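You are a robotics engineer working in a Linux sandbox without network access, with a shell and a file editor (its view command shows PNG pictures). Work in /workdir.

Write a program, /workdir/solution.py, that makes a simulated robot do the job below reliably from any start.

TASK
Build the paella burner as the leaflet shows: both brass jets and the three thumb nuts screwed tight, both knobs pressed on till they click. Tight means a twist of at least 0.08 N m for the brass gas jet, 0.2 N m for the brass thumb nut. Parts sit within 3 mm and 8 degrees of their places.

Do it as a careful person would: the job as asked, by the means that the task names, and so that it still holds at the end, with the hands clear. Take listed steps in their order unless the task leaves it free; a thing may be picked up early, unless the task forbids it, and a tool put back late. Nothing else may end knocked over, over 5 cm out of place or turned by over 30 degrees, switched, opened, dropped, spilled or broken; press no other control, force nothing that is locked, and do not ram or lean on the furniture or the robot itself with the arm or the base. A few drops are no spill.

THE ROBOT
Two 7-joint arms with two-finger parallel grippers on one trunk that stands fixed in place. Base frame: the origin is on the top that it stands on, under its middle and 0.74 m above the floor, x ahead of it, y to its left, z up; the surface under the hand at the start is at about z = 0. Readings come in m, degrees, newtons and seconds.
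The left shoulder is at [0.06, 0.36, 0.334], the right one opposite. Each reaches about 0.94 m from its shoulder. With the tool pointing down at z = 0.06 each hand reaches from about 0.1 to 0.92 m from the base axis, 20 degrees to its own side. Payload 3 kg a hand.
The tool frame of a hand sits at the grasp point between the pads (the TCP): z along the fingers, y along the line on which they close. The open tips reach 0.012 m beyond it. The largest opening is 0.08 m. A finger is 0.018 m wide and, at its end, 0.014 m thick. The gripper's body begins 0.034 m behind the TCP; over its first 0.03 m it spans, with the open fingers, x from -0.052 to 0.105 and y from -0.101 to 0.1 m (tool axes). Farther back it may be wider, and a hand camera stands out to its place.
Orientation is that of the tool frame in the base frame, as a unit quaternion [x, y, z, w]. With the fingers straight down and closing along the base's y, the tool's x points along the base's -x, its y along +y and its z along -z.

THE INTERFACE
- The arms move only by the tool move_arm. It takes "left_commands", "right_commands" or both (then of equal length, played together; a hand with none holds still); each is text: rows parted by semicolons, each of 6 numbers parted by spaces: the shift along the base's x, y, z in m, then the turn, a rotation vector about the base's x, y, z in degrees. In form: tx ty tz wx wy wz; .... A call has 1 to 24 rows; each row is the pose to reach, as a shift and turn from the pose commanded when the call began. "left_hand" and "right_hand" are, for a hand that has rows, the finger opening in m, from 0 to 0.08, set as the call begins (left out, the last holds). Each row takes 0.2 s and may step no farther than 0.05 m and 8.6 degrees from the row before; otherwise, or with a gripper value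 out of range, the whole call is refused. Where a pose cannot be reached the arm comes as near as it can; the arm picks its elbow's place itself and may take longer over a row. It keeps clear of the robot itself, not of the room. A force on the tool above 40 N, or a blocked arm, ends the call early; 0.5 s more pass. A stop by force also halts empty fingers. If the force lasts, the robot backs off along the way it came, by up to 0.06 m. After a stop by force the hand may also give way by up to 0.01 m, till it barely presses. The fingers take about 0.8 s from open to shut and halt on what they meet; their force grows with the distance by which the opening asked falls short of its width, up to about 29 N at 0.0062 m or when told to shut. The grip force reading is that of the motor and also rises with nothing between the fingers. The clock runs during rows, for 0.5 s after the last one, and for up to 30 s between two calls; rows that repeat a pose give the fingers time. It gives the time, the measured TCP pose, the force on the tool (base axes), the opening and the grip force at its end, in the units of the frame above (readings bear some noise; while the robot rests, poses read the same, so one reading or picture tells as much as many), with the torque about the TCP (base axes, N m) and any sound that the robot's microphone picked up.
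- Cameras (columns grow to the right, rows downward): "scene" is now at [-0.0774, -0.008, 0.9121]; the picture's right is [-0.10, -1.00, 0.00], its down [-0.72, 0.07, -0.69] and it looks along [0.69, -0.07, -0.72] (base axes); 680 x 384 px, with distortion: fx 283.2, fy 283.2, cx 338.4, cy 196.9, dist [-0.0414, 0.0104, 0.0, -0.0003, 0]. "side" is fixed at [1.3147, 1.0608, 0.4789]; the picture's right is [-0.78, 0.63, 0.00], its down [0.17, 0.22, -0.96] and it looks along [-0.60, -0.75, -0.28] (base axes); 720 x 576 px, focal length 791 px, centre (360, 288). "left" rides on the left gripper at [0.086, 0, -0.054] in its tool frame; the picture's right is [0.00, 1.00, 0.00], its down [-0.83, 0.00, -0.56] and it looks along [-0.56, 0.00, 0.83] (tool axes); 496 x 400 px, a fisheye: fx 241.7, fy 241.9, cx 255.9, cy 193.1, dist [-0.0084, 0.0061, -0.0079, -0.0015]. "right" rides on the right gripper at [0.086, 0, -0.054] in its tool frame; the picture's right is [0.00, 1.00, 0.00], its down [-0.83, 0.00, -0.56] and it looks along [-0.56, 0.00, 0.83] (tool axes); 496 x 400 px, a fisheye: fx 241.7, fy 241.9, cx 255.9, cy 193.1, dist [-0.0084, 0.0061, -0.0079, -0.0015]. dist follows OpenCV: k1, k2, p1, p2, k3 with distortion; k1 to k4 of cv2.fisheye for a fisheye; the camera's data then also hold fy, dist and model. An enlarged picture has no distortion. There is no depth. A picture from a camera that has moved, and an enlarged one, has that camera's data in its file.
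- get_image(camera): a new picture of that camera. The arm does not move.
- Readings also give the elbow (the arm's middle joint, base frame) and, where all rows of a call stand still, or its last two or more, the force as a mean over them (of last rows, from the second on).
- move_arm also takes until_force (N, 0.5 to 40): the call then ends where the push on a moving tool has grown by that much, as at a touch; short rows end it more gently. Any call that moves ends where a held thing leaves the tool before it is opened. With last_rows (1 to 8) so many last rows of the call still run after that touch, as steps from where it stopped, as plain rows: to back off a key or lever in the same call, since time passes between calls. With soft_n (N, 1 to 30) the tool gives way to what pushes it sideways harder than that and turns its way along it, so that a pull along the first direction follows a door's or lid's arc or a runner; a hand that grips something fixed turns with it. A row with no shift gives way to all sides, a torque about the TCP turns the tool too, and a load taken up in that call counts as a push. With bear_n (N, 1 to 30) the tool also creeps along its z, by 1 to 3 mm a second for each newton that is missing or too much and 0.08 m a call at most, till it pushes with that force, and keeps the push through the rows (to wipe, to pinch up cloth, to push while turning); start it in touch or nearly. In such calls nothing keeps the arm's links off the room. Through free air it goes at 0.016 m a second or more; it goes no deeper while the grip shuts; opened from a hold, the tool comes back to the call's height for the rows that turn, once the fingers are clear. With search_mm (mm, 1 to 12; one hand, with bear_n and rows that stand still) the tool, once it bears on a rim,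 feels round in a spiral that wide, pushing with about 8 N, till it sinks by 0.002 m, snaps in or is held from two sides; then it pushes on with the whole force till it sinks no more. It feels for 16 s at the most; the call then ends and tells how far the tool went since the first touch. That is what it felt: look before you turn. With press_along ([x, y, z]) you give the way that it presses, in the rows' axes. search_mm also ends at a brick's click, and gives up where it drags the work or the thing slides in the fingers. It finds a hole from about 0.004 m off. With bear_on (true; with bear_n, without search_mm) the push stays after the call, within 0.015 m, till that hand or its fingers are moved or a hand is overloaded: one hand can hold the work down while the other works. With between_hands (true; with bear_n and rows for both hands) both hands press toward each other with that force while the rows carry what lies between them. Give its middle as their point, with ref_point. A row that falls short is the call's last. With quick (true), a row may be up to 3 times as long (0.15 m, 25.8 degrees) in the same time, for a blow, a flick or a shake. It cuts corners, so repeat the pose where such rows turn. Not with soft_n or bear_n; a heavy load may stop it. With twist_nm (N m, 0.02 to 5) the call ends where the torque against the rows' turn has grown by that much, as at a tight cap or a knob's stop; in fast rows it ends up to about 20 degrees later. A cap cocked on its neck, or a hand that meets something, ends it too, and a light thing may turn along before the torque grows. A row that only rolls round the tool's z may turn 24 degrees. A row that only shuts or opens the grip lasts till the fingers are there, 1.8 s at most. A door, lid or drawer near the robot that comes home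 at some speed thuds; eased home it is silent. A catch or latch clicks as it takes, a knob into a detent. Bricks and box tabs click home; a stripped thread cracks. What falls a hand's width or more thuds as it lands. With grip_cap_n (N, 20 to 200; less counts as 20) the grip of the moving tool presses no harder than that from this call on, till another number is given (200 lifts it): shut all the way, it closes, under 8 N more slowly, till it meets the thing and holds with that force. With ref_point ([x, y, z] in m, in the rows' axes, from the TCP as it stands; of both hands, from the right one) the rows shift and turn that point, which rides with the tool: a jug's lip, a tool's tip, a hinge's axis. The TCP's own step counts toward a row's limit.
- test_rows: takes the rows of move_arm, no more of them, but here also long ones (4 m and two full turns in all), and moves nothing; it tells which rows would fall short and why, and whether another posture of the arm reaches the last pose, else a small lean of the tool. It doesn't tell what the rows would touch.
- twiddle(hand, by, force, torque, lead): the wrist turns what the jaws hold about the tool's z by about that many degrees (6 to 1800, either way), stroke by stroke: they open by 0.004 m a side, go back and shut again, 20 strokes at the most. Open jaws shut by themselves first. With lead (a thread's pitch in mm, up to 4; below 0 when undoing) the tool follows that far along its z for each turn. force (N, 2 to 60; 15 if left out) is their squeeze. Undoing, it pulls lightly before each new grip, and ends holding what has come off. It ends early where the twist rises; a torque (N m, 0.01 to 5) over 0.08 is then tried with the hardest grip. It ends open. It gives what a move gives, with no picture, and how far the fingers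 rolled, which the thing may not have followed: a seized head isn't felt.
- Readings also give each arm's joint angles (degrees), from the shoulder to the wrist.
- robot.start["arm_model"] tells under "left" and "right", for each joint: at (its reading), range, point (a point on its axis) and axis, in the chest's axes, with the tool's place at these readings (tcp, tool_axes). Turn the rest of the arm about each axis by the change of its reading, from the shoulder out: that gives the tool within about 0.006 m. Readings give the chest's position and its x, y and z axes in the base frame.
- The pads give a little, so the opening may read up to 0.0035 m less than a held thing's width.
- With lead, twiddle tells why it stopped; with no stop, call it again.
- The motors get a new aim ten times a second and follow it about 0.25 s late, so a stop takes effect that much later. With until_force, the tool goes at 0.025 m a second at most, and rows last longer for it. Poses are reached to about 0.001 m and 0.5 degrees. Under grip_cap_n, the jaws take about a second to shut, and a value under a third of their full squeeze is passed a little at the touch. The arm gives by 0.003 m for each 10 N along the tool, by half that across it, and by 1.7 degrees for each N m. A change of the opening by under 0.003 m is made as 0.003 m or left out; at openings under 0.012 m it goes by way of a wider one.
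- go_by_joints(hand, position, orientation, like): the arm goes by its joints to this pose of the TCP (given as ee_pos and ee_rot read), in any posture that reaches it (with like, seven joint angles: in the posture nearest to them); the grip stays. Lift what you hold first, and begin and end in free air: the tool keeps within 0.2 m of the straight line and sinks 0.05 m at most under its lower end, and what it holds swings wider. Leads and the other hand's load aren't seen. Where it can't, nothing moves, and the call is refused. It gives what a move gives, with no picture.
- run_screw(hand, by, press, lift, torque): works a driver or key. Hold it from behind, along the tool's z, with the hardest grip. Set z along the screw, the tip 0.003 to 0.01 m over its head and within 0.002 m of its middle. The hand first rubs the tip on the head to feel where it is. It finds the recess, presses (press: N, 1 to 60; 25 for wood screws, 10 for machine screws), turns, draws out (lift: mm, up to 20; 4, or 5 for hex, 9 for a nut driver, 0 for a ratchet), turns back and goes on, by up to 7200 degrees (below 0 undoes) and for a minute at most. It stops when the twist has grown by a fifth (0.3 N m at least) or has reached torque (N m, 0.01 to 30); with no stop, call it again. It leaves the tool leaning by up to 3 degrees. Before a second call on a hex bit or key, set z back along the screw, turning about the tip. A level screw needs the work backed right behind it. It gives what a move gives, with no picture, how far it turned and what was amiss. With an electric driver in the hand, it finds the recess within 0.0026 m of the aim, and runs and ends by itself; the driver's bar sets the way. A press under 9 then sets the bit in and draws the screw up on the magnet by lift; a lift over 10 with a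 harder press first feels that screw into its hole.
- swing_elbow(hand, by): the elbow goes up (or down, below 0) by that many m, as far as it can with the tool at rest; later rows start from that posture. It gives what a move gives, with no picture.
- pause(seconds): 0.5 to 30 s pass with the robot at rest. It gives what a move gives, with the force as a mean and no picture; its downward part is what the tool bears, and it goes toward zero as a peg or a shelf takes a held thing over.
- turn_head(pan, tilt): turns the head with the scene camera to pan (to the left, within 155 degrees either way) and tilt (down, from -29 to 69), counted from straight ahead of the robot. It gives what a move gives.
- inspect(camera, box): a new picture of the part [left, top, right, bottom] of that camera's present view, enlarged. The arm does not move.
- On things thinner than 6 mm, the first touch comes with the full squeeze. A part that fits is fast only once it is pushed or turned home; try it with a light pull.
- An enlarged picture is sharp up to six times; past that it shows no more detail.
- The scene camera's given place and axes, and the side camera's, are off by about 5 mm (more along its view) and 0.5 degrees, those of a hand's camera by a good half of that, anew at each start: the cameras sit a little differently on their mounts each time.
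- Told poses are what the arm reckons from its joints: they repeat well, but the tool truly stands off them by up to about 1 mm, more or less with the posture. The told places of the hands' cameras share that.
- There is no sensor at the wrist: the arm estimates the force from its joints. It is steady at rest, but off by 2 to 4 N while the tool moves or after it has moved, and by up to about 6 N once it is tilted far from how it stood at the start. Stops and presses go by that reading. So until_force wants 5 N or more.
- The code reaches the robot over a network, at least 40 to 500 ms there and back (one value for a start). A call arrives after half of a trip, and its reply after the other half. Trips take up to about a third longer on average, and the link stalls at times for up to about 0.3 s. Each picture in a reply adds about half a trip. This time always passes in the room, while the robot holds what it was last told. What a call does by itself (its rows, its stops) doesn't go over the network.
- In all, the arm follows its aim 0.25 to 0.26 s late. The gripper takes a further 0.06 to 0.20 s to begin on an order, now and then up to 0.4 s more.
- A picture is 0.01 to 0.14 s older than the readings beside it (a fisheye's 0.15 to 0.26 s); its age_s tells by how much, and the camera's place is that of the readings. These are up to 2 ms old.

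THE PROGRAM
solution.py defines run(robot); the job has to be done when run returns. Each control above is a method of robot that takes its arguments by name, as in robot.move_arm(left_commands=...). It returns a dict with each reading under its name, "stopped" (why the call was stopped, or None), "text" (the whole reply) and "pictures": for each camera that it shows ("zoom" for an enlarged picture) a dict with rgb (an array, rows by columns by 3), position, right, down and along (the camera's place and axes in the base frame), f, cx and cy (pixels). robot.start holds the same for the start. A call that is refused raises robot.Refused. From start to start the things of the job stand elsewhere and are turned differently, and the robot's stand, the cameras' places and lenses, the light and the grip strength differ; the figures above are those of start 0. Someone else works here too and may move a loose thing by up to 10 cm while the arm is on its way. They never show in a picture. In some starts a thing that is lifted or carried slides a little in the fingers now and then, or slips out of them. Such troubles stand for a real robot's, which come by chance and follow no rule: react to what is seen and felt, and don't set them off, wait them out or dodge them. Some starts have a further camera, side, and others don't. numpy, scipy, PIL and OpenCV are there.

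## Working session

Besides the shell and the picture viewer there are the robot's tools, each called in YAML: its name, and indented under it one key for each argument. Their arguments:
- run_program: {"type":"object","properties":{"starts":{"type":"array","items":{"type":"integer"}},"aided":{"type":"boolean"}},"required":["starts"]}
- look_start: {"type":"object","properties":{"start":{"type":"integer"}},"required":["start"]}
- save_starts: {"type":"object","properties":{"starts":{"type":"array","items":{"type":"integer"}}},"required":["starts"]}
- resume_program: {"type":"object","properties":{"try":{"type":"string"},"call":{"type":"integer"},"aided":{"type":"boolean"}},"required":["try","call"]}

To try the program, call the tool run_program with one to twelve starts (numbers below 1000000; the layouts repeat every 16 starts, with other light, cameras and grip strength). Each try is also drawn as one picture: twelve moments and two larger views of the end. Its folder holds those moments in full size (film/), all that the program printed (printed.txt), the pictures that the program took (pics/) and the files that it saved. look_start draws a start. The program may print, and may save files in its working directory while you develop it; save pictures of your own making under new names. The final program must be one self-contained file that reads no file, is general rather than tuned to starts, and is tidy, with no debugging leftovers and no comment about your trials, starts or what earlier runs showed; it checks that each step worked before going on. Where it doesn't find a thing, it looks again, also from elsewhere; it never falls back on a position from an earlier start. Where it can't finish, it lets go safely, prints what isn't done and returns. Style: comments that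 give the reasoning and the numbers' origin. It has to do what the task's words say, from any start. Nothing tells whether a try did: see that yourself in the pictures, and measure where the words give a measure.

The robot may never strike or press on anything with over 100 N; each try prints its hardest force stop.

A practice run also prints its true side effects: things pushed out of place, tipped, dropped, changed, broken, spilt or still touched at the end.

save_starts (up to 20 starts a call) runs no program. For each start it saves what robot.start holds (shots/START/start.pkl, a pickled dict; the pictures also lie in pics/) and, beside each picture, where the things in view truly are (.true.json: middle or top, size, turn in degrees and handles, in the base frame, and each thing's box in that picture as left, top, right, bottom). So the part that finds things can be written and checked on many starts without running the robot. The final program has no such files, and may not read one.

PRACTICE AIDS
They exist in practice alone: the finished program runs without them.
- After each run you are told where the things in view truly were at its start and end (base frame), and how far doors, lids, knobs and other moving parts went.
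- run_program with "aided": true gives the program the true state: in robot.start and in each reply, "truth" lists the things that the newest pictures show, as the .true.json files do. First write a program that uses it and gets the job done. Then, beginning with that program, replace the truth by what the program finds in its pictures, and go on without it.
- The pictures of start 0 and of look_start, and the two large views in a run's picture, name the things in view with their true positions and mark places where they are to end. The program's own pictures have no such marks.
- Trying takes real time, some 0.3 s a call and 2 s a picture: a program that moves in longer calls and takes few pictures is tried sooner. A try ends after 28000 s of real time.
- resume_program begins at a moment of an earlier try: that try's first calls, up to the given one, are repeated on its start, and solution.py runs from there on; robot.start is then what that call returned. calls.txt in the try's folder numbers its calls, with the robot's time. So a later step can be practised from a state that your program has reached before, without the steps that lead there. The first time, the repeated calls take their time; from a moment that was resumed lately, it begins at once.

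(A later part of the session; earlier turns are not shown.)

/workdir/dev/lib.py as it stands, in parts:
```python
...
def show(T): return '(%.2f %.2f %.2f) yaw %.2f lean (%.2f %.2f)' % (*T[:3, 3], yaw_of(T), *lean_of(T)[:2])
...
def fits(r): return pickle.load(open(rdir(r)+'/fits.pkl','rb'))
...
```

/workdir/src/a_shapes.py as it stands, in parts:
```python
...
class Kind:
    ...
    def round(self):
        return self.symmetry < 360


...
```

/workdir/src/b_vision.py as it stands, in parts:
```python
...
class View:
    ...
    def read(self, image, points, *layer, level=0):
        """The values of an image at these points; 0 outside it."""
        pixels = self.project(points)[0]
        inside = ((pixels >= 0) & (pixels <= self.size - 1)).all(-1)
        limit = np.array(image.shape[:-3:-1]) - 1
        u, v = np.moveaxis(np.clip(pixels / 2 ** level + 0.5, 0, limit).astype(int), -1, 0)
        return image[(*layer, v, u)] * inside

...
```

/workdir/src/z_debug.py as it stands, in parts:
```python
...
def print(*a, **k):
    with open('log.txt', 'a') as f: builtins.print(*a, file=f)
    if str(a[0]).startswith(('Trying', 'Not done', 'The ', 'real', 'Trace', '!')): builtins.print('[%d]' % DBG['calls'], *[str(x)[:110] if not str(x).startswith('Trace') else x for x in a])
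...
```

resume_program:
  try: "033_start13"
  call: 881
  aided: true

```text
start 13: the program ran to its end; ended at 3039 s after 141 calls; force stops 0; side effects: none; picture: runs/037_start13/film.png
truly, at the start (base frame, m): paella burner base middle [0.521, 0.024, 0.045], turned 88.0 degrees; air collar middle [0.657, -0.26, 0.022], turned 90.0 degrees; small burner ring middle [0.506, -0.286, 0.019], turned -30.0 degrees; air collar middle [0.657, -0.195, 0.022], turned 90.0 degrees; large burner ring middle [0.506, -0.284, 0.019], turned 30.0 degrees; iron pan rest middle [0.597, 0.276, 0.022], turned 90.0 degrees; wind guard middle [0.539, 0.297, 0.039], turned 90.0 degrees; iron pan rest middle [0.597, 0.398, 0.022], turned 90.0 degrees; wind guard middle [0.484, 0.297, 0.039], turned 90.0 degrees; iron pan rest middle [0.657, 0.276, 0.022], turned 90.0 degrees; wind guard middle [0.429, 0.297, 0.039], turned 90.0 degrees; brass gas jet middle [0.657, -0.375, 0.014], turned 90.0 degrees; red gas knob middle [0.657, 0.365, 0.015], turned 90.0 degrees; brass gas jet middle [0.657, -0.32, 0.014], turned 90.0 degrees; red gas knob middle [0.657, 0.427, 0.015], turned 90.0 degrees; brass thumb nut middle [0.543, 0.427, 0.012], turned 90.0 degrees
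truly, at the end (base frame, m): paella burner base middle [0.521, 0.024, 0.045], turned 88.0 degrees; air collar middle [0.571, 0.067, 0.028], turned 180.0 degrees; small burner ring middle [0.496, 0.023, 0.05], turned -32.0 degrees; air collar middle [0.528, 0.004, 0.028], turned 102.0 degrees; large burner ring middle [0.496, 0.027, 0.05], turned 28.0 degrees; iron pan rest middle [0.401, 0.027, 0.083], turned 179.0 degrees; wind guard middle [0.436, 0.131, 0.045], turned 29.0 degrees; iron pan rest middle [0.542, 0.104, 0.083], turned 58.0 degrees; wind guard middle [0.615, 0.022, 0.045], turned -91.0 degrees; iron pan rest middle [0.538, -0.057, 0.083], turned -61.0 degrees; wind guard middle [0.377, 0.296, 0.025], turned 94.0 degrees; brass gas jet middle [0.528, 0.004, 0.027], turned 84.0 degrees; red gas knob middle [0.657, 0.365, 0.015], turned 90.0 degrees; brass gas jet middle [0.571, 0.066, 0.027], turned 160.0 degrees; red gas knob middle [0.657, 0.427, 0.015], turned 90.0 degrees; brass thumb nut middle [0.558, 0.128, 0.085], turned -87.0 degrees
[928] Trying again: no wind guard was found.
[975] Trying again: no wind guard was found.
[1021] Trying again: no wind guard was found.
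[1022] Not done: 1 x wind guard, 2 x knob
[1022] real time 2979 cpu 2108 views 62 t 3039
```

```bash
cd /workdir; sed -n 1,30p runs/037_start13/log.txt | cut -c1-220; cat dev/near.py; cat dev/lib.py; cat src/b_vision.py
```

```text
[881 0s] == checkpoint fetch wind guard
[883 1862s] parked right [-0.6, 2.1, -11.2, 105.8, 0.3, 72.3, -57.0]
[887 1870s]   detect wind guard [885, 887] 77s []
[892 1909s]   fit#339 measure_loose/detect/detect/survey wind guard [889, 892] (474.39 59.93 58.80) yaw -14.31 lean (-37.42 -119.93) q 0.62
[892 1909s]   detect wind guard [889, 892] 74s []
[893 1943s] parked left [-5.1, 4.1, -11.6, 103.5, 0.9, 72.6, -61.9]
[897 1950s]   detect wind guard [895, 897] 69s []
[901 1988s]   detect wind guard [899, 901] 68s []
[902 2021s] parked right [3.4, 1.8, -15.2, 106.3, 0.5, 71.6, -56.8]
[906 2029s]   detect wind guard [904, 906] 76s []
[910 2067s]   fit#1041 measure_loose/detect/detect/survey wind guard [908, 910] (451.48 201.75 11.78) yaw -111.90 lean (83.21 -0.19) q 0.63
[910 2067s]   detect wind guard [908, 910] 74s []
[911 2100s] parked left [-4.8, 4.2, -11.8, 103.3, 0.9, 72.5, -62.1]
[915 2107s]   detect wind guard [913, 915] 66s []
[919 2145s]   detect wind guard [917, 919] 71s []
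[920 2177s] parked right [2.4, 1.8, -14.3, 106.2, 0.6, 71.9, -57.3]
[924 2184s]   detect wind guard [922, 924] 66s []
[928 2222s]   detect wind guard [926, 928] 69s []
Trying again: no wind guard was found.
[928 2222s] == checkpoint RECOVER
[930 2256s]   fit#1910 find_base/recover/build base [930] (493.59 24.64 0.71) yaw -1.30 lean (-0.01 0.14) q 0.84
[930 2256s] == checkpoint fetch wind guard
[934 2264s]   detect wind guard [932, 934] 68s []
[939 2303s]   fit#2242 measure_loose/detect/detect/survey wind guard [936, 939] (473.90 65.39 60.89) yaw -9.47 lean (-33.81 -123.28) q 0.62
[939 2303s]   detect wind guard [936, 939] 72s []
[940 2337s] parked left [0.2, 4.2, -17.0, 103.4, 1.2, 72.4, -62.1]
[944 2344s]   detect wind guard [942, 944] 63s []
[948 2382s]   detect wind guard [946, 948] 70s []
[949 2415s] parked right [5.2, 2.0, -17.0, 106.0, 0.5, 72.2, -56.9]
[953 2422s]   fit#2754 measure_loose/detect/detect/survey wind guard [951, 953] (562.49 202.45 9.59) yaw -77.19 lean (81.22 0.20) q 0.61
# near.py RUN x y first last [n]: the overhead views between these calls whose aim is nearest to (x, y)
exec(open('/workdir/dev/lib.py').read())
ims=[]
for spec in sys.argv[1:]:
    r,x,y,a,b,n=spec.split(','); L=[]
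    for f in sorted(glob.glob(rdir(r)+'/v*.pkl')):
        k=int(f[-8:-4])
        if int(a)<=k<=int(b):
            d=pickle.load(open(f,'rb')); L.append((round(norm(d['point'][:2]-(float(x),float(y)))),k))
    for _,k in sorted(L)[:int(n)]:
        v=load(r+'/',k); c=v.project(np.array((float(x),float(y),20)))[0]; h=110*v.scale(np.array((float(x),float(y),20)))
        im=draw(v,[],1,label=' ').crop((int(c[0]-h),int(c[1]-h),int(c[0]+h),int(c[1]+h))).resize((480,480),Image.BICUBIC); ImageDraw.Draw(im).text((3,3),'%s v%d'%(r,k),fill=(255,255,0)); ims.append(im)
sheet(ims,3)
import pickle, sys, glob, time, json
import numpy as np
from PIL import Image, ImageDraw
for f in ('a_shapes','b_vision','c_arm','d_job'):
    exec(compile(open('/workdir/src/%s.py'%f).read(), '/workdir/src/%s.py'%f, 'exec'))
np.set_printoptions(precision=2, suppress=True, linewidth=200)
K={k.name:k for k in KINDS}
SH={'base':BASE_SHAPE}
for k in KINDS:
    SH[k.name]=k.shape
    if k.rough is not k.shape: SH[k.name+'~']=k.rough
def show(T): return '(%.2f %.2f %.2f) yaw %.2f lean (%.2f %.2f)' % (*T[:3, 3], yaw_of(T), *lean_of(T)[:2])
def rdir(r): return r if r.startswith('/') else sorted(glob.glob('/workdir/runs/%s*'%r.rstrip('/')),key=len)[0]
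def load(r,n,mount=None):
    d=pickle.load(open('%s/v%04d.pkl'%(rdir(r),n),'rb'))
    v=View(d['picture'],d['hand'],d['mount'] if mount is None else mount,d['opening']); v.n=n; v.d=d
    return v
def fits(r): return pickle.load(open(rdir(r)+'/fits.pkl','rb'))
def draw(v,items,scale=2,gamma=0.7,others=(),label=None):
    im=Image.fromarray((255*(v.rgb/255.)**gamma).astype(np.uint8)); im=im.resize((int(im.width*scale),int(im.height*scale)),Image.BICUBIC)
    d=ImageDraw.Draw(im)
    cols=[(255,0,0),(0,255,0),(255,0,255),(0,255,255),(255,255,0),(255,128,0)]
    for i,(s,T) in enumerate(items):
        p,_=v.outline(s,T,list(others)+[x for j,x in enumerate(items) if j!=i and x[0] is not s],4)
        for u,w in (v.project(p)[0]+0.5)*scale: d.ellipse((u-.8,w-.8,u+.8,w+.8),fill=cols[i%6])
    d.text((3,3),label or 'v%d'%v.n,fill=(255,255,0))
    return im
def sheet(ims,cols=2,out='/workdir/dev/m.png'):
    w=max(i.width for i in ims); h=max(i.height for i in ims)
    W=Image.new('RGB',(w*min(cols,len(ims)),h*((len(ims)+cols-1)//cols)))
    for k,i in enumerate(ims): W.paste(i,((k%cols)*w,(k//cols)*h))
    W.save(out)
class FakeArm(Arm):
    def __init__(self, side, a):
        self.side=side; self.sign = 1 if side == 'left' else -1
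        self.shoulder = np.array([60, 360 * self.sign]); self.aim,self.mount,self.told_mount,self.lens=a; self.pose=self.aim
def job_at(r,n):
    s=pickle.load(open('%s/c%04d.pkl'%(rdir(r),n),'rb'))
    job=Job.__new__(Job); job.arms=[FakeArm(x,a) for x,a in zip(('right','left'),s['arms'])]
    job.base = s['base']; job.cleared=[]; job.floors = [(ConvexHull(p), h) for p, h in s.get('floors', [])] or [(ConvexHull(oblong(145, 145, 0, s['base'][:3, 3])[:, :2]), 0)] + [(ConvexHull(p), 4) for p in s.get('trays',[])]; job.hints = s['hints']; job.held=job.placed=None; job.snags=0; job.bumps=[]; job.swept=True
    job.loose = [Part(K[n], T) for n, T in s['loose']]; job.built = {(K[n], i): Part(K[n], T) for (n, i), T in s['built'].items()}
    return job


# --------------------------------------------------------------------------------------- seeing

def gripper_shape(opening):
    """What the fingers and the palm hide from the hand's own camera."""
    fingers = [loft([oblong(9.5, 8, -10, (0, side * (opening / 2 + 7.5), 0)),
                     oblong(10, 9, 9, (0, side * (opening / 2 + 8.5), 0)),
                     oblong(13, 15, 37, (0, side * (opening / 2 + 14.5), 0))]) for side in (-1, 1)]
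    return Shape(fingers + [block(27, 105, 35, 80)])


class View:
    """An enlarged picture from a hand's camera, with the hand's pose at that moment."""

    def __init__(self, picture, hand, mount, opening):
        self.rgb, self.hand, self.mount = picture['rgb'], hand, mount
        self.f = picture['f']
        self.centre = np.array([picture['cx'], picture['cy']]) - 0.5
        self.size = np.array(self.rgb.shape[1::-1])
        self.gripper = (gripper_shape(opening), hand)
        # The square root evens out the grain, and lifts edges that lie in the shade.
        self.levels = [cv2.GaussianBlur(16 * np.sqrt(self.rgb.astype(np.float32) + 4), (0, 0), 0.8)]
        for _ in range(4):
            self.levels.append(cv2.pyrDown(self.levels[-1]))
        self.floors = [max(1.5, 2.5 * np.median(norm(np.diff(level, axis=1), axis=2)) / 3 ** 0.5)
                       for level in self.levels]
        self.nearness = functools.cache(self.nearness)

    @property
    def camera(self):
        return self.hand @ self.mount

    def project(self, points):
        """Pixels and depths."""
        camera = self.camera
        local = (points - camera[:3, 3]) @ camera[:3, :3]
        return local[..., :2] / np.maximum(local[..., 2:], 1) * self.f + self.centre, local[..., 2]

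    def shows(self, points, margin=4):
        pixels, depths = self.project(points)
        return ((pixels > margin) & (pixels < self.size - 1 - margin)).all(-1) & (depths > 20)

    def scale(self, point):
        """Pixels per mm at that point."""
        return self.f / max(self.project(point)[1], 20)

    def hidden(self, points, bodies):
        """Which points lie more than a mm behind one of these (shape, pose)."""
        pixels, depths = self.project(points)
        result = np.zeros(len(points), bool)
        for shape, pose in bodies if len(points) else ():
            corners, ranges = self.project(apply(pose, shape.corners))
            faces = shape.faces[shape.facing(apply(inv(pose), self.camera[:3, 3])) > 0]
            low, high, near = corners[faces].min(1), corners[faces].max(1), ranges[faces].min(1)
            keep = ((near > 5) & (near < depths.max()) & (high > pixels.min(0)).all(1)
                    & (low < pixels.max(0)).all(1))
            faces, low, high = faces[keep], low[keep], high[keep]
            u, v = pixels[:, :1], pixels[:, 1:]
            i, j = np.nonzero((u >= low[:, 0]) & (u <= high[:, 0])
                              & (v >= low[:, 1]) & (v <= high[:, 1]))
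            arms = corners[faces[j]] - pixels[i, None]
            a, b = arms[:, [1, 2, 0]], arms[:, [2, 0, 1]]
            shares = a[..., 0] * b[..., 1] - a[..., 1] * b[..., 0]
            shares /= shares.sum(1, keepdims=True) + 1e-12
            covered = (shares / ranges[faces[j]]).sum(1) * (depths[i] - 1.2) > 1
            result[i[(shares >= 0).all(1) & covered]] = True
        return result

    def outline(self, shape, pose, others=(), spacing=4.0):
        """Points on the shape's visible contours and creases, and their normals in the picture."""
        corners = apply(pose, shape.corners)
        pixels, depths = self.project(corners)
        first, second = (shape.facing(apply(inv(pose), self.camera[:3, 3])) > 0)[shape.sides].T
        edges = shape.edges[(first != second) | (shape.sharp & first & second)]
        ends = pixels[edges]
        edges = edges[(depths[edges] > 20).all(1) & (ends.max(1) > 0).all(1)
                      & (ends.min(1) < self.size).all(1)]
        runs = pixels[edges[:, 1]] - pixels[edges[:, 0]]
        lengths = norm(runs, axis=1)
        marks = np.r_[0, np.cumsum(lengths)]
        along = np.arange(spacing / 2, marks[-1], spacing)
        k = np.searchsorted(marks, along) - 1
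        share = ((along - marks[k]) / lengths[k])[:, None]
        points = corners[edges[k, 0]] * (1 - share) + corners[edges[k, 1]] * share
        normals = runs[k, ::-1] * (-1, 1) / lengths[k, None]
        keep = self.shows(points)
        keep[keep] = ~self.hidden(points[keep], [(shape, pose), self.gripper, *others])
        return points[keep], normals[keep]

    def edges_near(self, pixels, normals, reach):
        """Offset along each normal to the likeliest edge within reach pixels, and its strength."""
        level = int(np.clip(np.ceil(np.log2(reach / 7)), 0, 4))
        pixels, reach = pixels / 2 ** level, reach / 2 ** level
        steps = np.arange(-reach - 1.5, reach + 1.51, 0.5)
        profile = 0
        for aside in (-1.5, 0, 1.5):
            line = pixels + aside * normals[:, ::-1] * (-1, 1)
            where = (line[:, None] + steps[:, None] * normals[:, None]).astype(np.float32)
            profile = profile + cv2.remap(self.levels[level], where, None, cv2.INTER_CUBIC,
                                          borderMode=cv2.BORDER_REPLICATE) / 3
        slope = norm(profile[:, 2:] - profile[:, :-2], axis=2) / 3 ** 0.5
        before, here, after, steps = slope[:, :-2], slope[:, 1:-1], slope[:, 2:], steps[2:-2]
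        peaks = (here >= before) & (here > after) & (here > self.floors[level])
        merit = peaks * np.sqrt(here) * np.exp(-0.5 * (steps / (0.6 * reach)) ** 2)
        best = np.arange(len(pixels)), merit.argmax(1)
        a, b, c = before[best], here[best], after[best]
        offsets = steps[best[1]] + 0.25 * (a - c) / np.minimum(a - 2 * b + c, -1e-6)
        return offsets * 2 ** level, b * peaks[best]

    def nearness(self, level):
        """For eight directions, how near each pixel is to an edge that faces that way."""
        image = self.levels[level]
        dx, dy = (cv2.Sobel(image, cv2.CV_32F, *order) for order in ((1, 0), (0, 1)))
        floor = 8 * self.floors[level]                      # Sobel's kernel sums to 8
        edges = cv2.Canny(dx.astype(np.int16), dy.astype(np.int16), floor, 1.6 * floor,
                          L2gradient=True) > 0
        facing = np.degrees(np.arctan2((2 * dx * dy).sum(2), (dx * dx - dy * dy).sum(2)))
        gaps = [cv2.distanceTransform(np.uint8(~(edges & (abs(wrap(facing - 45 * k)) < 45))),
                                      cv2.DIST_L2, 3) for k in range(8)]
        return np.exp(-0.5 * (np.minimum(gaps, 20) / 1.8) ** 2)

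    def colours(self):
        """Masks of the kit's colours, with the light table taken for grey."""
        image = cv2.GaussianBlur(self.rgb.astype(np.float32), (0, 0), 1) + 6
        light = image.sum(2) >= np.percentile(image.sum(2), 60)
        r, g, b = np.moveaxis(image / np.median(image[light], axis=0), 2, 0)
        red, blue = r > 1.35 * g, b > 1.45 * r
        brass = ~red & (np.minimum(r, g) > 1.25 * b)
        steel = ~(red | blue | brass)
        glare = (self.rgb.max(2) > 235) & (g > 1.2)         # bleaches a face of any colour
        return {'red': red | glare, 'blue': blue, 'brass': brass | glare, 'steel': steel,
                'dark': steel & (g < 0.62)}

    def surface(self, shape, pose, count):
        """Points spread evenly over what the camera sees of the shape."""
        seen = np.maximum(shape.facing(apply(inv(pose), self.camera[:3, 3])), 0)
        faces = np.searchsorted(np.cumsum(seen), (np.arange(count) + 0.5) / count * seen.sum())
        return apply(pose, shape.centres[faces])

    def read(self, image, points, *layer, level=0):
        """The values of an image at these points; 0 outside it."""
        pixels = self.project(points)[0]
        inside = ((pixels >= 0) & (pixels <= self.size - 1)).all(-1)
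        limit = np.array(image.shape[:-3:-1]) - 1
        u, v = np.moveaxis(np.clip(pixels / 2 ** level + 0.5, 0, limit).astype(int), -1, 0)
        return image[(*layer, v, u)] * inside

    def colour_shares(self, shape, pose, colour, others=()):
        """The share of the shape's near side that is in view, and how much of it is so coloured."""
        points = self.surface(shape, pose, 60)
        points = points[self.shows(points) & ~self.hidden(points, [self.gripper, *others])]
        return len(points) / 60, self.read(self.colours[colour], points).sum() / max(len(points), 1)

    def match(self, shape, pose, shifts, step, others=(), colour=None):
        """For each shift of the pose, the share of its outline that lies near fitting edges."""
        scale = self.scale(apply(pose, shape.middle))
        level = int(np.clip(np.round(np.log2(step * scale / 3)), 0, 4))
        points, normals = self.outline(shape, pose, others, max(3, shape.radius * scale / 20))
        scores = np.zeros(len(shifts))
        if len(points) < 8:
            return scores
        ways = np.round(np.degrees(np.arctan2(normals[:, 1], normals[:, 0])) / 22.5).astype(int) % 8
        alive = np.arange(len(shifts))
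        if colour:
            surface = self.surface(shape, pose, 6) + shifts[:, None]
            alive = alive[self.read(self.colours[colour], surface).mean(1) >= 0.5]
        # A few points weed out nine shifts in ten, and the rest are scored in full.
        for count, keep in ((20, len(shifts)), (160, len(shifts) // 10 + 50)):
            some = np.unique(np.linspace(0, len(points) - 1, count).astype(int))
            alive = alive[np.argsort(-scores[alive])[:keep]]
            scores[:] = 0
            scores[alive] = self.read(self.nearness(level), points[some] + shifts[alive, None],
                                      ways[some], level=level).mean(1)
        return scores


def levers(gradients, points, axes):
    """How residuals change with shifts along these axes and turns about them."""
    spin = np.radians(np.cross(points - axes[:3, 3], gradients))
    return np.c_[gradients @ axes[:3, :3], spin @ axes[:3, :3]]


def nudged(pose, change, axes):
    """The pose after a shift along these axes and a turn about them."""
    return axes @ frame(change[:3], 0, change[3:6]) @ inv(axes) @ pose


def fit(shape, pose, views, spread, reaches, others=(), axes=None, mount_spread=(1e-6,) * 6):
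    """Pulls the shape's outline onto the edges in the views.

    spread tells how far the pose may be off: three shifts and three turns along axes, which are
    upright at the shape's origin if not given. Edges are sought within each of reaches (mm) in
    turn. With mount_spread, the camera's mount is corrected as well, in place. Returns the pose
    and the share of the outline that then lies on an edge, or None for it if too little shows.
    """
    axes = frame(pose[:3, 3]) if axes is None else axes
    stiffness = 1 / np.r_[spread, mount_spread, shape.slack] ** 2
    total = np.zeros(13)
    quality = None
    for reach in reaches:
        rows, offsets, weights, widths, tolerances = [], [], [], [], []
        for view in views:
            points, normals = view.outline(shape, pose, others, 3 if shape.radius < 30 else 5)
            if len(points) < 10:
                continue
            pixels, depths = view.project(points)
            scale = view.f / np.median(depths)
            width = max(reach * scale, 2.5)
            offset, strength = view.edges_near(pixels, normals, width)
            slant = (normals * (pixels - view.centre)).sum(1)
            gradients = np.c_[normals * view.f, -slant] / depths[:, None] @ view.camera[:3, :3].T
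            swell = (apply(inv(pose), points) * (1, 1, 0)) @ pose[:3, :3].T
            rows.append(np.c_[levers(gradients, points, axes),
                              -levers(gradients, points, view.camera), (gradients * swell).sum(1)])
            offsets.append(offset)
            # Neighbouring points err alike, so each counts as good to 2 pixels or 0.4 mm only.
            weights.append(strength / (strength + 4) / max(2, 0.4 * scale) ** 2)
            widths.append(np.full(len(points), 0.3 * width))
            tolerances.append(np.full(len(points), max(1, shape.play * scale)))
        if not rows:
            return pose, None
        rows, offsets, weights, widths, tolerances = map(
            np.concatenate, (rows, offsets, weights, widths, tolerances))
        change = np.zeros(13)
        for softness in (3, 2, 1.5, 1, 1, 1):
            trust = weights / (1 + ((offsets - rows @ change) / (softness * widths)) ** 2) ** 2
            change = np.linalg.solve(rows.T @ (rows * trust[:, None]) + np.diag(stiffness),
                                     rows.T @ (trust * offsets) - stiffness * total)
        total[:12] += change[:12]
        pose = nudged(pose, change, axes)
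        if max(mount_spread) > 1e-6:
            views[0].mount[:] = views[0].mount @ frame(change[6:9], 0, change[9:12])
        quality = ((weights > 0) & (abs(offsets - rows @ change) < tolerances)).mean()
    return pose, quality


def truest_twin(kind, pose, view):
    """Of the poses at which the part looks nearly the same, the one that its key shape confirms."""
    return max((pose @ twin for twin in kind.twins), key=lambda twin: view.match(
        kind.key, twin, np.zeros((1, 3)), 1.5, [(kind.rough, twin)])[0])


def best_fit(shape, starts, views, spread, reaches, others=(), axes=None):
    """The best of the fits from these starts, which are tried till one is beyond doubt."""
    best = starts[0], 0
    for start in starts:
        pose, quality = fit(shape, start, views, spread, reaches, others, axes)
        best = max(best, (pose, quality or 0), key=lambda result: result[1])
        if best[1] > 0.8:
            break
    return best
```

```bash
cd /workdir; python3 dev/near.py 037_start13,377,296,880,930,6; grep -n "guard" -i src/a_shapes.py; sed -n '/^def guard/,/^$/p' src/a_shapes.py
```

```text
146:GUARDS = (0, 120, 240)                  # bearings, at radius 135, with pins 33 degrees each way
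173:    for bearing in GUARDS:
203:def along_guard(angle):
204:    """The shift and turn along a guard's arc, which is one of radius 135."""
208:def guard_shapes():
209:    """The guard, and its sleeves alone. The origin lies under its middle; x is the convex side."""
211:    plate = loft([apply(along_guard(a), section) for a in np.linspace(-30.6, 30.6, 25)])
213:    sleeves = [lathe(tube, along_guard(a)[:3, 3], closed=True) for a in (-33, 33)]
317:    # Held by the block's top it could pivot, but there the palm clears a guard that stands near.
330:def guard_kind():
331:    shape, key = guard_shapes()
333:              both_ways(along_guard(a)[:3, 3] + (0, 0, 64), a + 90, 3, firm=abs(a) < 10)]
339:        pose = frame(along_guard(angle * end)[:3, 3] + (5 * face, 0, 35), splay * face * end)
343:    return Kind('wind guard', shape, 'steel', [frame(polar(135, a, 10), a) for a in GUARDS], 20,
344:                grasps, feet=[along_guard(a)[:3, 3] for a in (-33, 33)],
345:                twins=[along_guard(a) for a in np.arange(-20, 20.1, 0.8)], key=key,
360:    guard_kind(),
def guard_shapes():
    """The guard, and its sleeves alone. The origin lies under its middle; x is the convex side."""
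    section = np.array(((-1.55, 0, 0), (1.55, 0, 0), (1.55, 0, 70), (-1.55, 0, 70)))
    plate = loft([apply(along_guard(a), section) for a in np.linspace(-30.6, 30.6, 25)])
    tube = [(3.65, 0), (7.15, 0), (7.15, 29.2), (3.65, 29.2)]
    sleeves = [lathe(tube, along_guard(a)[:3, 3], closed=True) for a in (-33, 33)]
    return Shape([plate] + sleeves), Shape(sleeves)

def guard_kind():
    shape, key = guard_shapes()
    grasps = [grasp for a in (0, -5, 5, -12, 12) for grasp in
              both_ways(along_guard(a)[:3, 3] + (0, 0, 64), a + 90, 3, firm=abs(a) < 10)]
    # Lying on either face it is taken from edge to edge, near one end and leaning toward that end,
    # so that the other hand finds room along the top edge.
    fallen = holds((0, 0, 6), 90, (180, 0, 0), 3)
    places = ((1, 12), (1, 18), (-1, 25))       # the face that is up, and the angle along the arc
    for (face, angle), end, splay in itertools.product(places, (-1, 1), (6, 20)):
        pose = frame(along_guard(angle * end)[:3, 3] + (5 * face, 0, 35), splay * face * end)
        fallen += [Grasp(pose @ hold.pose, 70, False)
                   for hold in holds((0, 0, 0), 90, (0, 90 * face, 0), 70)]
    # It falls onto a face, onto its top edge, or aslant across the tray's rim.
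    return Kind('wind guard', shape, 'steel', [frame(polar(135, a, 10), a) for a in GUARDS], 20,
                grasps, feet=[along_guard(a)[:3, 3] for a in (-33, 33)],
                twins=[along_guard(a) for a in np.arange(-20, 20.1, 0.8)], key=key,
                falls=[(0, -100, 0), (0, 90, 0), (0, 180, 0), (0, -125, 0)], holds=fallen)
```

View /workdir/dev/m.png

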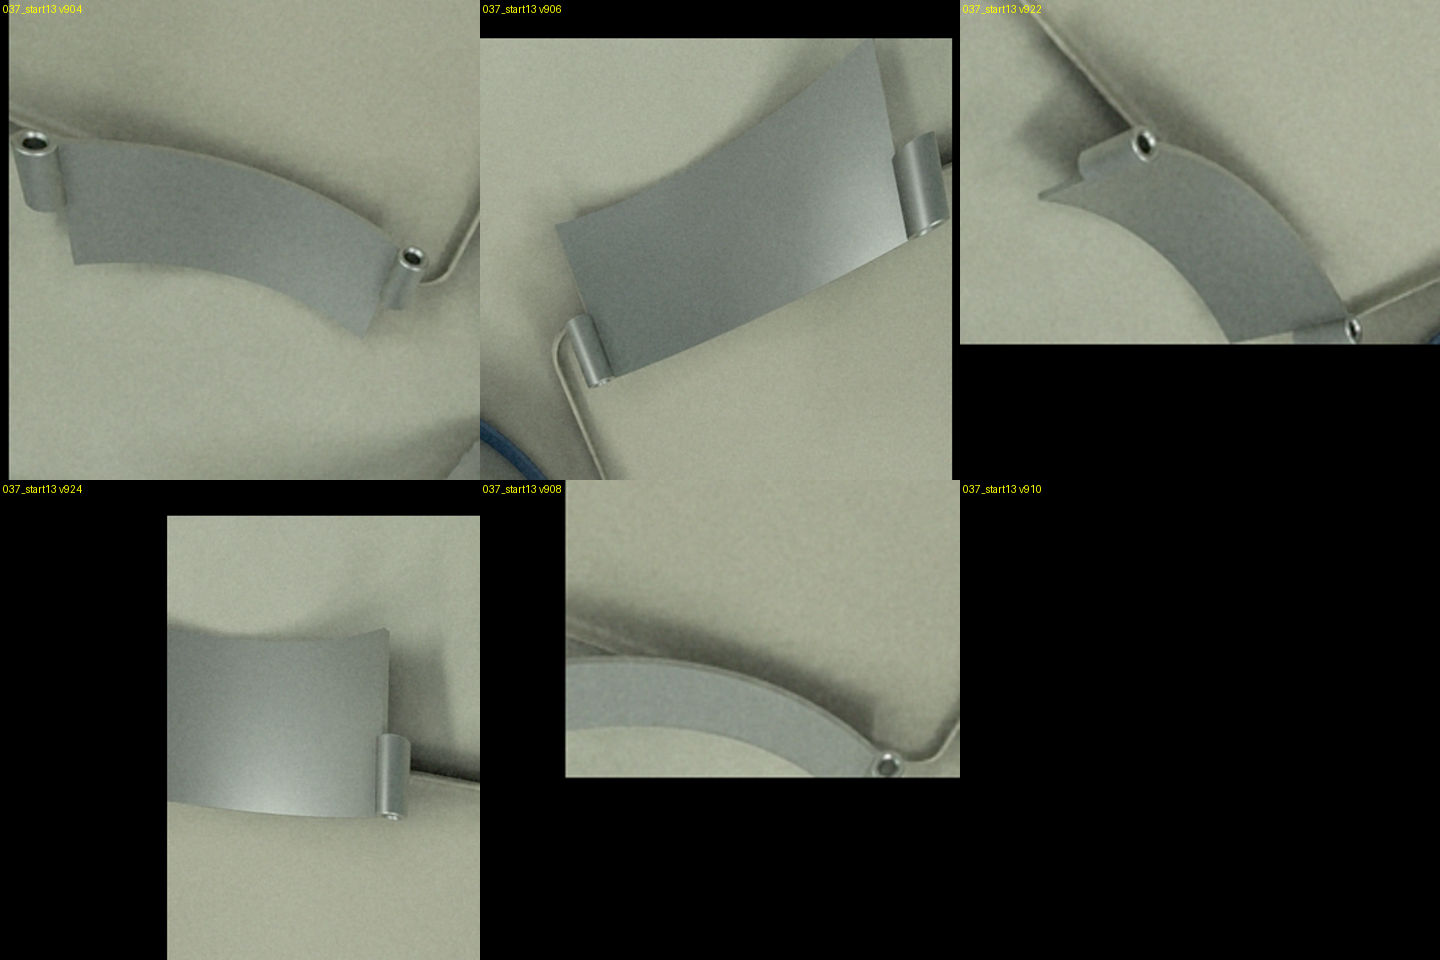

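```bash
cd /workdir; sed -n 225,300p src/a_shapes.py; cat > dev/x13.py <<'E'
exec(open('/workdir/dev/lib.py').read())
F=fits('037_start13')
for i,f in enumerate(F):
    if f['views']==[904,906] and f['reaches'][-1]<=0.8: print(i,f['name'],show(f['start']),'->',show(f['pose']),f['q'] and round(f['q'],2))
E
python3 dev/x13.py
```

```text
COLLAR_SHAPE = Shape([lathe([(12.5, 1), (13.5, 0), (16, 0), (16.5, 0.5), (16.5, 36.5), (16, 37),
                             (13.5, 37), (12.5, 36)], sides=36, closed=True)], slack=0.002)
BASE_SHAPE = base_shape()


@dataclass(eq=False)
class Grasp:
    pose: np.ndarray        # of the hand, in the part's frame
    width: float            # between the pads
    firm: bool = True       # good for fitting the part, not just for moving it aside

    @property
    def wide(self):
        return min(self.width + 8, 80)


@dataclass(eq=False)
class Kind:
    name: str
    shape: Shape
    colour: str
    seats: list             # where such parts end, in the base's frame
    entry: float            # height over the seat at which the part is clear of the base
    grasps: list
    symmetry: int = 360     # a turn by this much about its axis changes nothing
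    catch: float = 0        # height over the seat at which a thread or a clip takes it
    screws: bool = False
    feet: tuple = ((0, 0, 0),)      # the points that have to meet something on the base
    rough: Shape = None     # the shape without fine detail, for a first fit
    twins: list = None      # moves, in its own frame, after which it looks nearly the same
    key: Shape = None       # the little that tells these apart
    falls: tuple = ()       # the leans at which it can come to rest after a fall
    holds: tuple = ()       # the grasps for it then

    def __post_init__(self):
        self.rough = self.rough or self.shape
        # The ways in which it can rest on a floor, with its middle over the origin; upright first.
        self.stances = []
        for lean in ((0, 0, 0), *self.falls):
            x, y, _ = turn(lean) @ self.shape.middle
            lowest = (self.shape.corners @ turn(lean)[2]).min()
            self.stances.append(frame((-x, -y, -lowest), 0, lean))

    @property
    def round(self):
        return self.symmetry < 360


def all_round(height, width):
    return [Grasp(frame((0, 0, height), yaw), width) for yaw in range(0, 360, 10)]


def both_ways(at, yaw, width, firm=True):
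    return [Grasp(frame(at, yaw + half), width, firm) for half in (0, 180)]


def holds(at, yaw, lean, width):
    """The two grasps of a hand that comes from the side or from below."""
    return [Grasp(frame(at, yaw + half, lean), width, False) for half in (0, 180)]


def rolling(radius, height, inverted=None):
    """A round part on its side, or upside down, is taken by its foot, at these heights of the TCP.

    That leaves its top for the other hand. A hold 12 mm higher serves to move it out of a corner.
    """
    x = max(14.5 - radius, 5)                   # the fingertips pass its axis, short of the floor
    falls, fallen = [(0, -90, 0)], []
    for z, lean in ((height, 90), (height, 112), (height + 12, 90)):
        fallen += holds((x, 0, z), 0, (0, lean, 0), 2 * radius)
    if inverted is not None:
        falls.append((180, 0, 0))
        for yaw in range(0, 180, 20):
            fallen += holds((0, 0, inverted), yaw, (180, 0, 0), 2 * radius)
    return {'falls': falls, 'holds': fallen}

759 wind guard (412.44 144.41 0.91) yaw 122.61 lean (-2.17 -0.97) -> (412.91 143.46 -1.25) yaw 122.96 lean (-2.17 -1.52) 0.34
761 wind guard (428.72 127.87 2.94) yaw 109.70 lean (1.21 -1.89) -> (429.90 127.55 1.92) yaw 110.16 lean (1.46 -3.48) 0.36
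763 wind guard (462.93 187.20 2.30) yaw 112.40 lean (2.02 -0.57) -> (463.14 186.73 1.80) yaw 113.08 lean (2.29 -1.71) 0.35
765 wind guard (453.56 185.33 1.17) yaw 114.41 lean (3.58 -0.09) -> (453.43 185.17 -0.08) yaw 114.19 lean (4.15 0.54) 0.37
767 wind guard (403.90 93.05 3.62) yaw 106.88 lean (2.84 1.04) -> (403.89 93.03 3.46) yaw 107.26 lean (3.10 0.60) 0.36
769 wind guard (437.64 157.01 0.59) yaw 110.47 lean (-3.63 -0.48) -> (438.05 155.84 -1.17) yaw 110.85 lean (-4.29 -1.13) 0.34
771 wind guard (441.90 158.83 -0.95) yaw 109.12 lean (-1.46 -3.99) -> (441.91 156.93 -2.35) yaw 109.77 lean (-2.46 -4.14) 0.33
773 wind guard (425.36 170.34 3.73) yaw 125.43 lean (2.33 -0.44) -> (425.62 169.83 3.99) yaw 125.85 lean (2.29 -1.83) 0.36
775 wind guard (425.31 123.55 0.47) yaw 111.17 lean (-0.07 -1.97) -> (425.89 124.27 -0.12) yaw 111.42 lean (0.48 -2.33) 0.4
777 wind guard (483.68 124.49 1.78) yaw 105.17 lean (0.75 0.77) -> (483.06 124.41 0.83) yaw 105.39 lean (1.76 0.76) 0.52
779 wind guard (486.83 85.20 4.79) yaw 107.60 lean (-0.43 -0.22) -> (485.64 84.29 4.30) yaw 108.08 lean (-0.56 0.25) 0.46
781 wind guard (423.94 185.28 3.44) yaw 114.87 lean (2.95 -1.38) -> (423.45 184.99 3.25) yaw 115.18 lean (2.87 -1.31) 0.37
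783 wind guard (406.51 175.63 3.11) yaw 119.89 lean (1.58 0.21) -> (406.05 175.89 3.39) yaw 120.39 lean (1.78 0.28) 0.32
785 wind guard (405.45 170.70 5.62) yaw 122.88 lean (2.12 0.57) -> (405.32 170.74 4.85) yaw 123.50 lean (3.19 -0.18) 0.33
787 wind guard (408.52 175.43 3.37) yaw 118.06 lean (-0.03 0.81) -> (408.57 175.24 4.04) yaw 118.78 lean (-0.04 -0.17) 0.34
789 wind guard (529.84 171.72 2.61) yaw 56.10 lean (3.16 1.47) -> (528.52 172.62 1.81) yaw 56.92 lean (3.15 0.97) 0.32
791 wind guard (515.08 176.44 2.93) yaw 58.30 lean (3.38 5.90) -> (514.48 176.59 3.75) yaw 57.96 lean (3.50 6.43) 0.41
793 wind guard (482.91 79.03 4.79) yaw 110.88 lean (-0.25 0.84) -> (483.63 79.44 5.53) yaw 109.74 lean (-0.21 0.43) 0.42
795 wind guard (469.99 205.62 3.28) yaw 68.67 lean (-0.95 1.73) -> (469.80 204.91 2.83) yaw 68.57 lean (-1.46 2.23) 0.37
797 wind guard (469.70 198.93 3.40) yaw 63.87 lean (-1.03 0.71) -> (469.26 199.25 3.33) yaw 63.76 lean (-0.82 0.99) 0.34
799 wind guard (364.13 6.30 31.49) yaw -65.23 lean (-70.66 -68.76) -> (364.51 6.36 31.56) yaw -64.69 lean (-68.88 -68.40) 0.37
801 wind guard (468.78 205.26 35.61) yaw 83.07 lean (97.35 -7.64) -> (468.76 205.54 34.02) yaw 85.47 lean (96.18 -5.71) 0.46
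803 wind guard (388.46 32.01 37.39) yaw -55.22 lean (-82.78 -54.62) -> (388.88 32.06 36.93) yaw -54.15 lean (-82.96 -53.98) 0.57
805 wind guard (461.10 207.82 32.21) yaw 102.74 lean (98.37 -2.10) -> (461.25 207.90 31.82) yaw 102.69 lean (98.67 -1.96) 0.46
807 wind guard (366.90 92.04 34.81) yaw 93.40 lean (97.67 -14.45) -> (366.90 92.30 35.25) yaw 92.58 lean (97.48 -15.20) 0.39
809 wind guard (344.56 1.92 33.88) yaw -159.36 lean (-7.76 98.91) -> (345.32 3.32 34.02) yaw -159.24 lean (-7.38 98.96) 0.49
811 wind guard (512.04 204.18 29.69) yaw 74.48 lean (89.78 -0.50) -> (513.24 204.86 28.75) yaw 75.28 lean (88.37 0.46) 0.47
813 wind guard (362.84 56.73 32.25) yaw -90.53 lean (-95.35 -23.92) -> (362.65 56.38 31.37) yaw -90.94 lean (-95.59 -24.05) 0.33
815 wind guard (391.81 73.17 35.93) yaw 146.78 lean (42.98 89.99) -> (390.85 73.31 36.06) yaw 145.55 lean (42.75 88.69) 0.41
817 wind guard (403.96 75.05 35.82) yaw 150.31 lean (33.91 92.23) -> (403.73 74.75 35.87) yaw 150.22 lean (33.91 92.57) 0.34
819 wind guard (538.30 204.54 34.13) yaw 84.69 lean (89.96 -0.47) -> (538.35 204.85 32.53) yaw 83.73 lean (86.98 -1.13) 0.45
821 wind guard (464.94 205.60 31.35) yaw 103.47 lean (93.49 -1.01) -> (465.10 205.75 31.69) yaw 102.46 lean (91.36 -0.96) 0.47
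823 wind guard (534.64 204.75 31.87) yaw 79.39 lean (86.94 0.09) -> (534.42 204.71 30.33) yaw 81.11 lean (86.81 0.74) 0.48
825 wind guard (558.65 203.91 36.56) yaw 93.59 lean (98.10 0.06) -> (558.65 204.76 35.42) yaw 95.95 lean (95.56 1.20) 0.46
827 wind guard (581.96 203.61 38.56) yaw 86.71 lean (95.78 -3.14) -> (581.31 204.06 38.97) yaw 86.12 lean (94.88 -3.89) 0.49
829 wind guard (548.09 205.40 35.41) yaw 86.20 lean (86.45 -0.48) -> (547.34 205.79 35.21) yaw 85.82 lean (84.23 -0.46) 0.49
831 wind guard (581.55 202.95 37.13) yaw 96.17 lean (96.05 3.45) -> (582.41 203.08 37.17) yaw 94.32 lean (95.04 1.85) 0.49
833 wind guard (561.25 136.56 31.04) yaw -71.16 lean (-99.01 -4.10) -> (560.71 135.64 29.29) yaw -72.22 lean (-101.20 -3.74) 0.39
835 wind guard (438.53 210.26 32.30) yaw 102.34 lean (98.52 -8.52) -> (438.36 210.21 32.50) yaw 102.63 lean (99.31 -7.24) 0.38
837 wind guard (467.17 206.84 36.83) yaw 84.98 lean (100.83 -9.21) -> (466.34 206.89 36.61) yaw 85.69 lean (101.27 -8.60) 0.44
839 wind guard (414.70 305.33 11.74) yaw -177.33 lean (10.97 -97.72) -> (415.72 304.09 13.79) yaw -174.90 lean (12.43 -98.66) 0.44
841 wind guard (466.40 201.33 3.92) yaw -99.66 lean (83.26 -0.98) -> (465.56 200.94 3.27) yaw -99.10 lean (79.66 0.13) 0.57
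843 wind guard (340.44 293.14 8.74) yaw 14.58 lean (-15.76 89.08) -> (340.72 292.40 9.30) yaw 14.15 lean (-15.35 88.25) 0.31
845 wind guard (511.21 201.76 6.28) yaw -83.53 lean (85.47 0.13) -> (510.78 201.43 4.92) yaw -82.16 lean (81.39 0.03) 0.53
847 wind guard (468.24 130.71 8.52) yaw 89.52 lean (-99.89 -0.46) -> (467.35 130.30 8.21) yaw 89.21 lean (-101.54 -0.31) 0.5
849 wind guard (411.74 307.89 9.90) yaw 176.62 lean (-0.44 -89.63) -> (412.27 308.30 11.36) yaw 178.53 lean (0.61 -89.57) 0.25
851 wind guard (311.07 82.29 10.63) yaw 24.18 lean (-12.32 87.63) -> (311.25 81.88 10.95) yaw 24.06 lean (-12.73 87.81) 0.26
853 wind guard (344.02 307.88 4.18) yaw 11.75 lean (-5.59 83.93) -> (343.72 308.13 3.22) yaw 12.00 lean (-6.37 83.28) 0.32
855 wind guard (386.69 50.45 6.17) yaw -171.19 lean (12.61 -88.46) -> (386.09 50.61 6.28) yaw -171.98 lean (12.07 -89.48) 0.37
857 wind guard (466.34 193.39 4.80) yaw -112.42 lean (86.04 -27.01) -> (466.60 193.01 4.30) yaw -112.95 lean (85.74 -27.36) 0.34
859 wind guard (414.69 304.24 10.08) yaw 176.41 lean (4.26 -93.23) -> (414.72 303.98 10.99) yaw 177.48 lean (4.82 -93.85) 0.36
861 wind guard (552.92 120.27 12.93) yaw -161.00 lean (52.14 -67.61) -> (552.65 120.70 13.25) yaw -162.72 lean (50.84 -67.83) 0.35
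863 wind guard (554.87 2.05 8.25) yaw 24.56 lean (-55.36 72.42) -> (554.77 2.45 7.81) yaw 23.91 lean (-56.16 72.31) 0.52
865 wind guard (560.51 91.86 6.74) yaw -149.04 lean (54.78 -68.90) -> (561.08 92.13 6.85) yaw -147.81 lean (56.07 -68.46) 0.39
867 wind guard (343.92 307.67 5.34) yaw 10.33 lean (-6.09 86.61) -> (343.73 307.58 4.30) yaw 8.79 lean (-6.83 86.44) 0.31
869 wind guard (584.71 11.61 6.06) yaw 85.50 lean (-88.49 6.92) -> (584.83 11.30 6.29) yaw 86.14 lean (-88.13 6.17) 0.44
871 wind guard (414.35 303.19 11.38) yaw 176.79 lean (4.91 -95.35) -> (414.41 303.69 12.30) yaw 178.03 lean (5.70 -95.30) 0.39
873 wind guard (343.79 306.19 2.89) yaw 4.23 lean (-7.40 86.38) -> (343.75 306.35 2.13) yaw 4.84 lean (-7.18 86.15) 0.33
875 wind guard (547.31 -2.36 12.47) yaw -1.29 lean (-26.51 86.24) -> (547.18 -3.07 12.91) yaw 0.05 lean (-26.44 85.39) 0.36
877 wind guard (427.11 168.54 72.52) yaw -108.05 lean (-175.34 -28.19) -> (427.33 168.85 72.45) yaw -123.06 lean (-177.10 -5.22) 0.31
879 wind guard (455.43 113.22 73.64) yaw -35.78 lean (-148.33 -92.41) -> (456.51 112.64 72.17) yaw -43.51 lean (-152.32 -82.05) 0.54
881 wind guard (435.01 158.12 72.82) yaw 26.38 lean (61.28 166.34) -> (435.16 157.77 71.98) yaw 44.98 lean (33.77 173.95) 0.25
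883 wind guard (388.18 28.40 79.32) yaw 60.26 lean (75.52 -161.08) -> (387.66 28.63 80.04) yaw 99.65 lean (125.92 -126.53) 0.4
885 wind guard (455.95 123.34 76.82) yaw -49.15 lean (142.77 108.04) -> (455.75 123.06 76.94) yaw 32.25 lean (37.27 175.43) 0.46
887 wind guard (417.94 156.49 72.58) yaw -115.41 lean (175.64 7.55) -> (418.46 157.31 72.77) yaw -117.58 lean (174.28 4.15) 0.34
889 wind guard (441.94 91.50 73.21) yaw -55.17 lean (-45.51 171.92) -> (442.41 91.09 72.51) yaw -33.59 lean (-76.15 161.49) 0.44
891 wind guard (383.63 23.52 71.64) yaw 128.08 lean (-155.30 87.07) -> (384.40 23.34 70.98) yaw 122.45 lean (-151.32 93.39) 0.46
893 wind guard (457.69 122.91 74.35) yaw 94.38 lean (-54.35 169.93) -> (457.13 122.19 73.50) yaw 15.28 lean (65.59 165.05) 0.38
895 wind guard (384.66 45.23 77.84) yaw -143.24 lean (147.12 101.46) -> (384.44 45.15 78.07) yaw -135.51 lean (138.39 111.48) 0.48
897 wind guard (428.39 183.68 72.92) yaw 97.27 lean (41.51 -174.20) -> (428.64 183.80 73.12) yaw 97.65 lean (41.98 -174.29) 0.35
899 wind guard (540.85 216.59 72.83) yaw 154.86 lean (85.02 -155.97) -> (539.77 217.00 73.51) yaw 150.30 lean (78.90 -158.52) 0.3
901 wind guard (530.30 44.98 75.54) yaw 157.04 lean (-71.68 -162.80) -> (528.89 44.03 75.88) yaw 173.39 lean (-49.39 -171.13) 0.53
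903 wind guard (524.30 170.61 73.40) yaw 52.27 lean (-101.82 -142.29) -> (524.24 170.95 73.07) yaw 64.09 lean (-85.42 -150.77) 0.39
905 wind guard (415.73 180.61 75.53) yaw -141.38 lean (-174.87 33.54) -> (415.23 180.21 75.58) yaw 161.54 lean (-138.33 112.16) 0.32
907 wind guard (449.67 122.42 73.81) yaw -11.15 lean (111.95 137.94) -> (449.61 122.43 73.43) yaw -17.09 lean (119.06 131.69) 0.49
909 wind guard (497.08 132.28 73.95) yaw 10.50 lean (113.14 138.68) -> (497.52 132.27 73.96) yaw -30.14 lean (153.85 90.70) 0.45
911 wind guard (422.75 182.53 73.16) yaw -179.49 lean (-151.17 94.19) -> (422.76 182.52 73.30) yaw -170.81 lean (-157.63 82.63) 0.39
913 wind guard (523.63 171.52 73.05) yaw 51.96 lean (-100.43 -143.48) -> (523.96 171.17 72.85) yaw 63.54 lean (-85.77 -151.04) 0.43
915 wind guard (510.08 89.06 73.65) yaw -35.03 lean (153.76 91.89) -> (510.41 89.61 73.59) yaw 23.40 lean (-89.66 -155.78) 0.5
917 wind guard (376.81 33.84 58.84) yaw -54.90 lean (-86.03 -90.75) -> (376.93 34.54 58.70) yaw -55.50 lean (-87.46 -89.58) 0.49
919 wind guard (383.65 58.65 60.14) yaw -58.13 lean (-96.90 -80.51) -> (384.66 59.43 60.24) yaw -58.10 lean (-97.40 -81.35) 0.48
921 wind guard (395.14 48.39 60.72) yaw -51.76 lean (-91.63 -84.18) -> (395.47 47.96 60.72) yaw -47.50 lean (-89.14 -86.08) 0.52
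923 wind guard (376.08 10.31 58.64) yaw -45.54 lean (-68.09 -104.76) -> (375.62 10.27 59.05) yaw -46.38 lean (-69.35 -104.63) 0.45
925 wind guard (432.57 9.51 53.60) yaw -55.24 lean (-80.25 -98.03) -> (431.85 9.86 53.74) yaw -55.90 lean (-81.63 -98.00) 0.41
927 wind guard (433.04 26.64 59.68) yaw -48.17 lean (-83.25 -92.88) -> (432.92 27.30 59.08) yaw -50.98 lean (-85.40 -90.90) 0.49
929 wind guard (393.01 69.13 60.78) yaw -52.34 lean (-96.82 -82.42) -> (393.29 68.89 61.33) yaw -51.04 lean (-95.94 -83.45) 0.47
931 wind guard (380.78 23.57 55.99) yaw 165.85 lean (60.45 109.23) -> (380.53 23.63 55.32) yaw 164.08 lean (62.13 107.38) 0.48
933 wind guard (400.94 12.26 54.98) yaw 2.34 lean (36.09 -118.44) -> (400.82 12.21 55.16) yaw 3.08 lean (35.58 -117.54) 0.37
935 wind guard (417.60 83.48 54.20) yaw -12.67 lean (-71.46 -107.26) -> (417.68 83.59 53.94) yaw -7.50 lean (-68.39 -110.82) 0.43
937 wind guard (526.40 75.62 59.85) yaw -64.01 lean (-116.76 -41.15) -> (525.73 75.26 59.71) yaw -64.71 lean (-117.07 -41.39) 0.32
939 wind guard (481.22 47.92 55.63) yaw -68.34 lean (-94.84 -77.59) -> (479.84 46.69 55.74) yaw -69.37 lean (-96.87 -76.31) 0.43
941 wind guard (525.14 41.38 60.30) yaw -31.00 lean (-66.85 -107.20) -> (525.34 41.72 61.02) yaw -30.98 lean (-67.13 -106.84) 0.42
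943 wind guard (479.44 213.70 59.51) yaw -97.24 lean (-110.26 1.53) -> (479.22 213.20 59.35) yaw -96.87 lean (-107.97 1.20) 0.4
945 wind guard (493.51 62.53 61.14) yaw -53.18 lean (-94.82 -77.31) -> (494.16 62.92 60.43) yaw -53.18 lean (-92.38 -76.94) 0.43
947 wind guard (479.54 106.25 56.21) yaw -79.02 lean (-107.36 -53.62) -> (479.60 105.49 55.84) yaw -78.91 lean (-107.37 -54.33) 0.41
949 wind guard (557.14 77.28 59.94) yaw -71.15 lean (-120.43 -14.25) -> (557.89 77.26 59.73) yaw -70.25 lean (-121.73 -13.22) 0.46
951 wind guard (518.38 212.57 57.46) yaw -102.33 lean (-108.94 -0.35) -> (518.38 212.06 56.54) yaw -101.86 lean (-104.43 -1.20) 0.43
953 wind guard (495.60 214.03 62.06) yaw -87.77 lean (-109.48 -1.05) -> (495.43 213.46 60.40) yaw -87.29 lean (-108.03 -1.14) 0.39
955 wind guard (541.70 20.51 57.74) yaw -131.51 lean (-71.06 102.88) -> (541.38 20.80 57.65) yaw -131.42 lean (-71.19 102.11) 0.44
```

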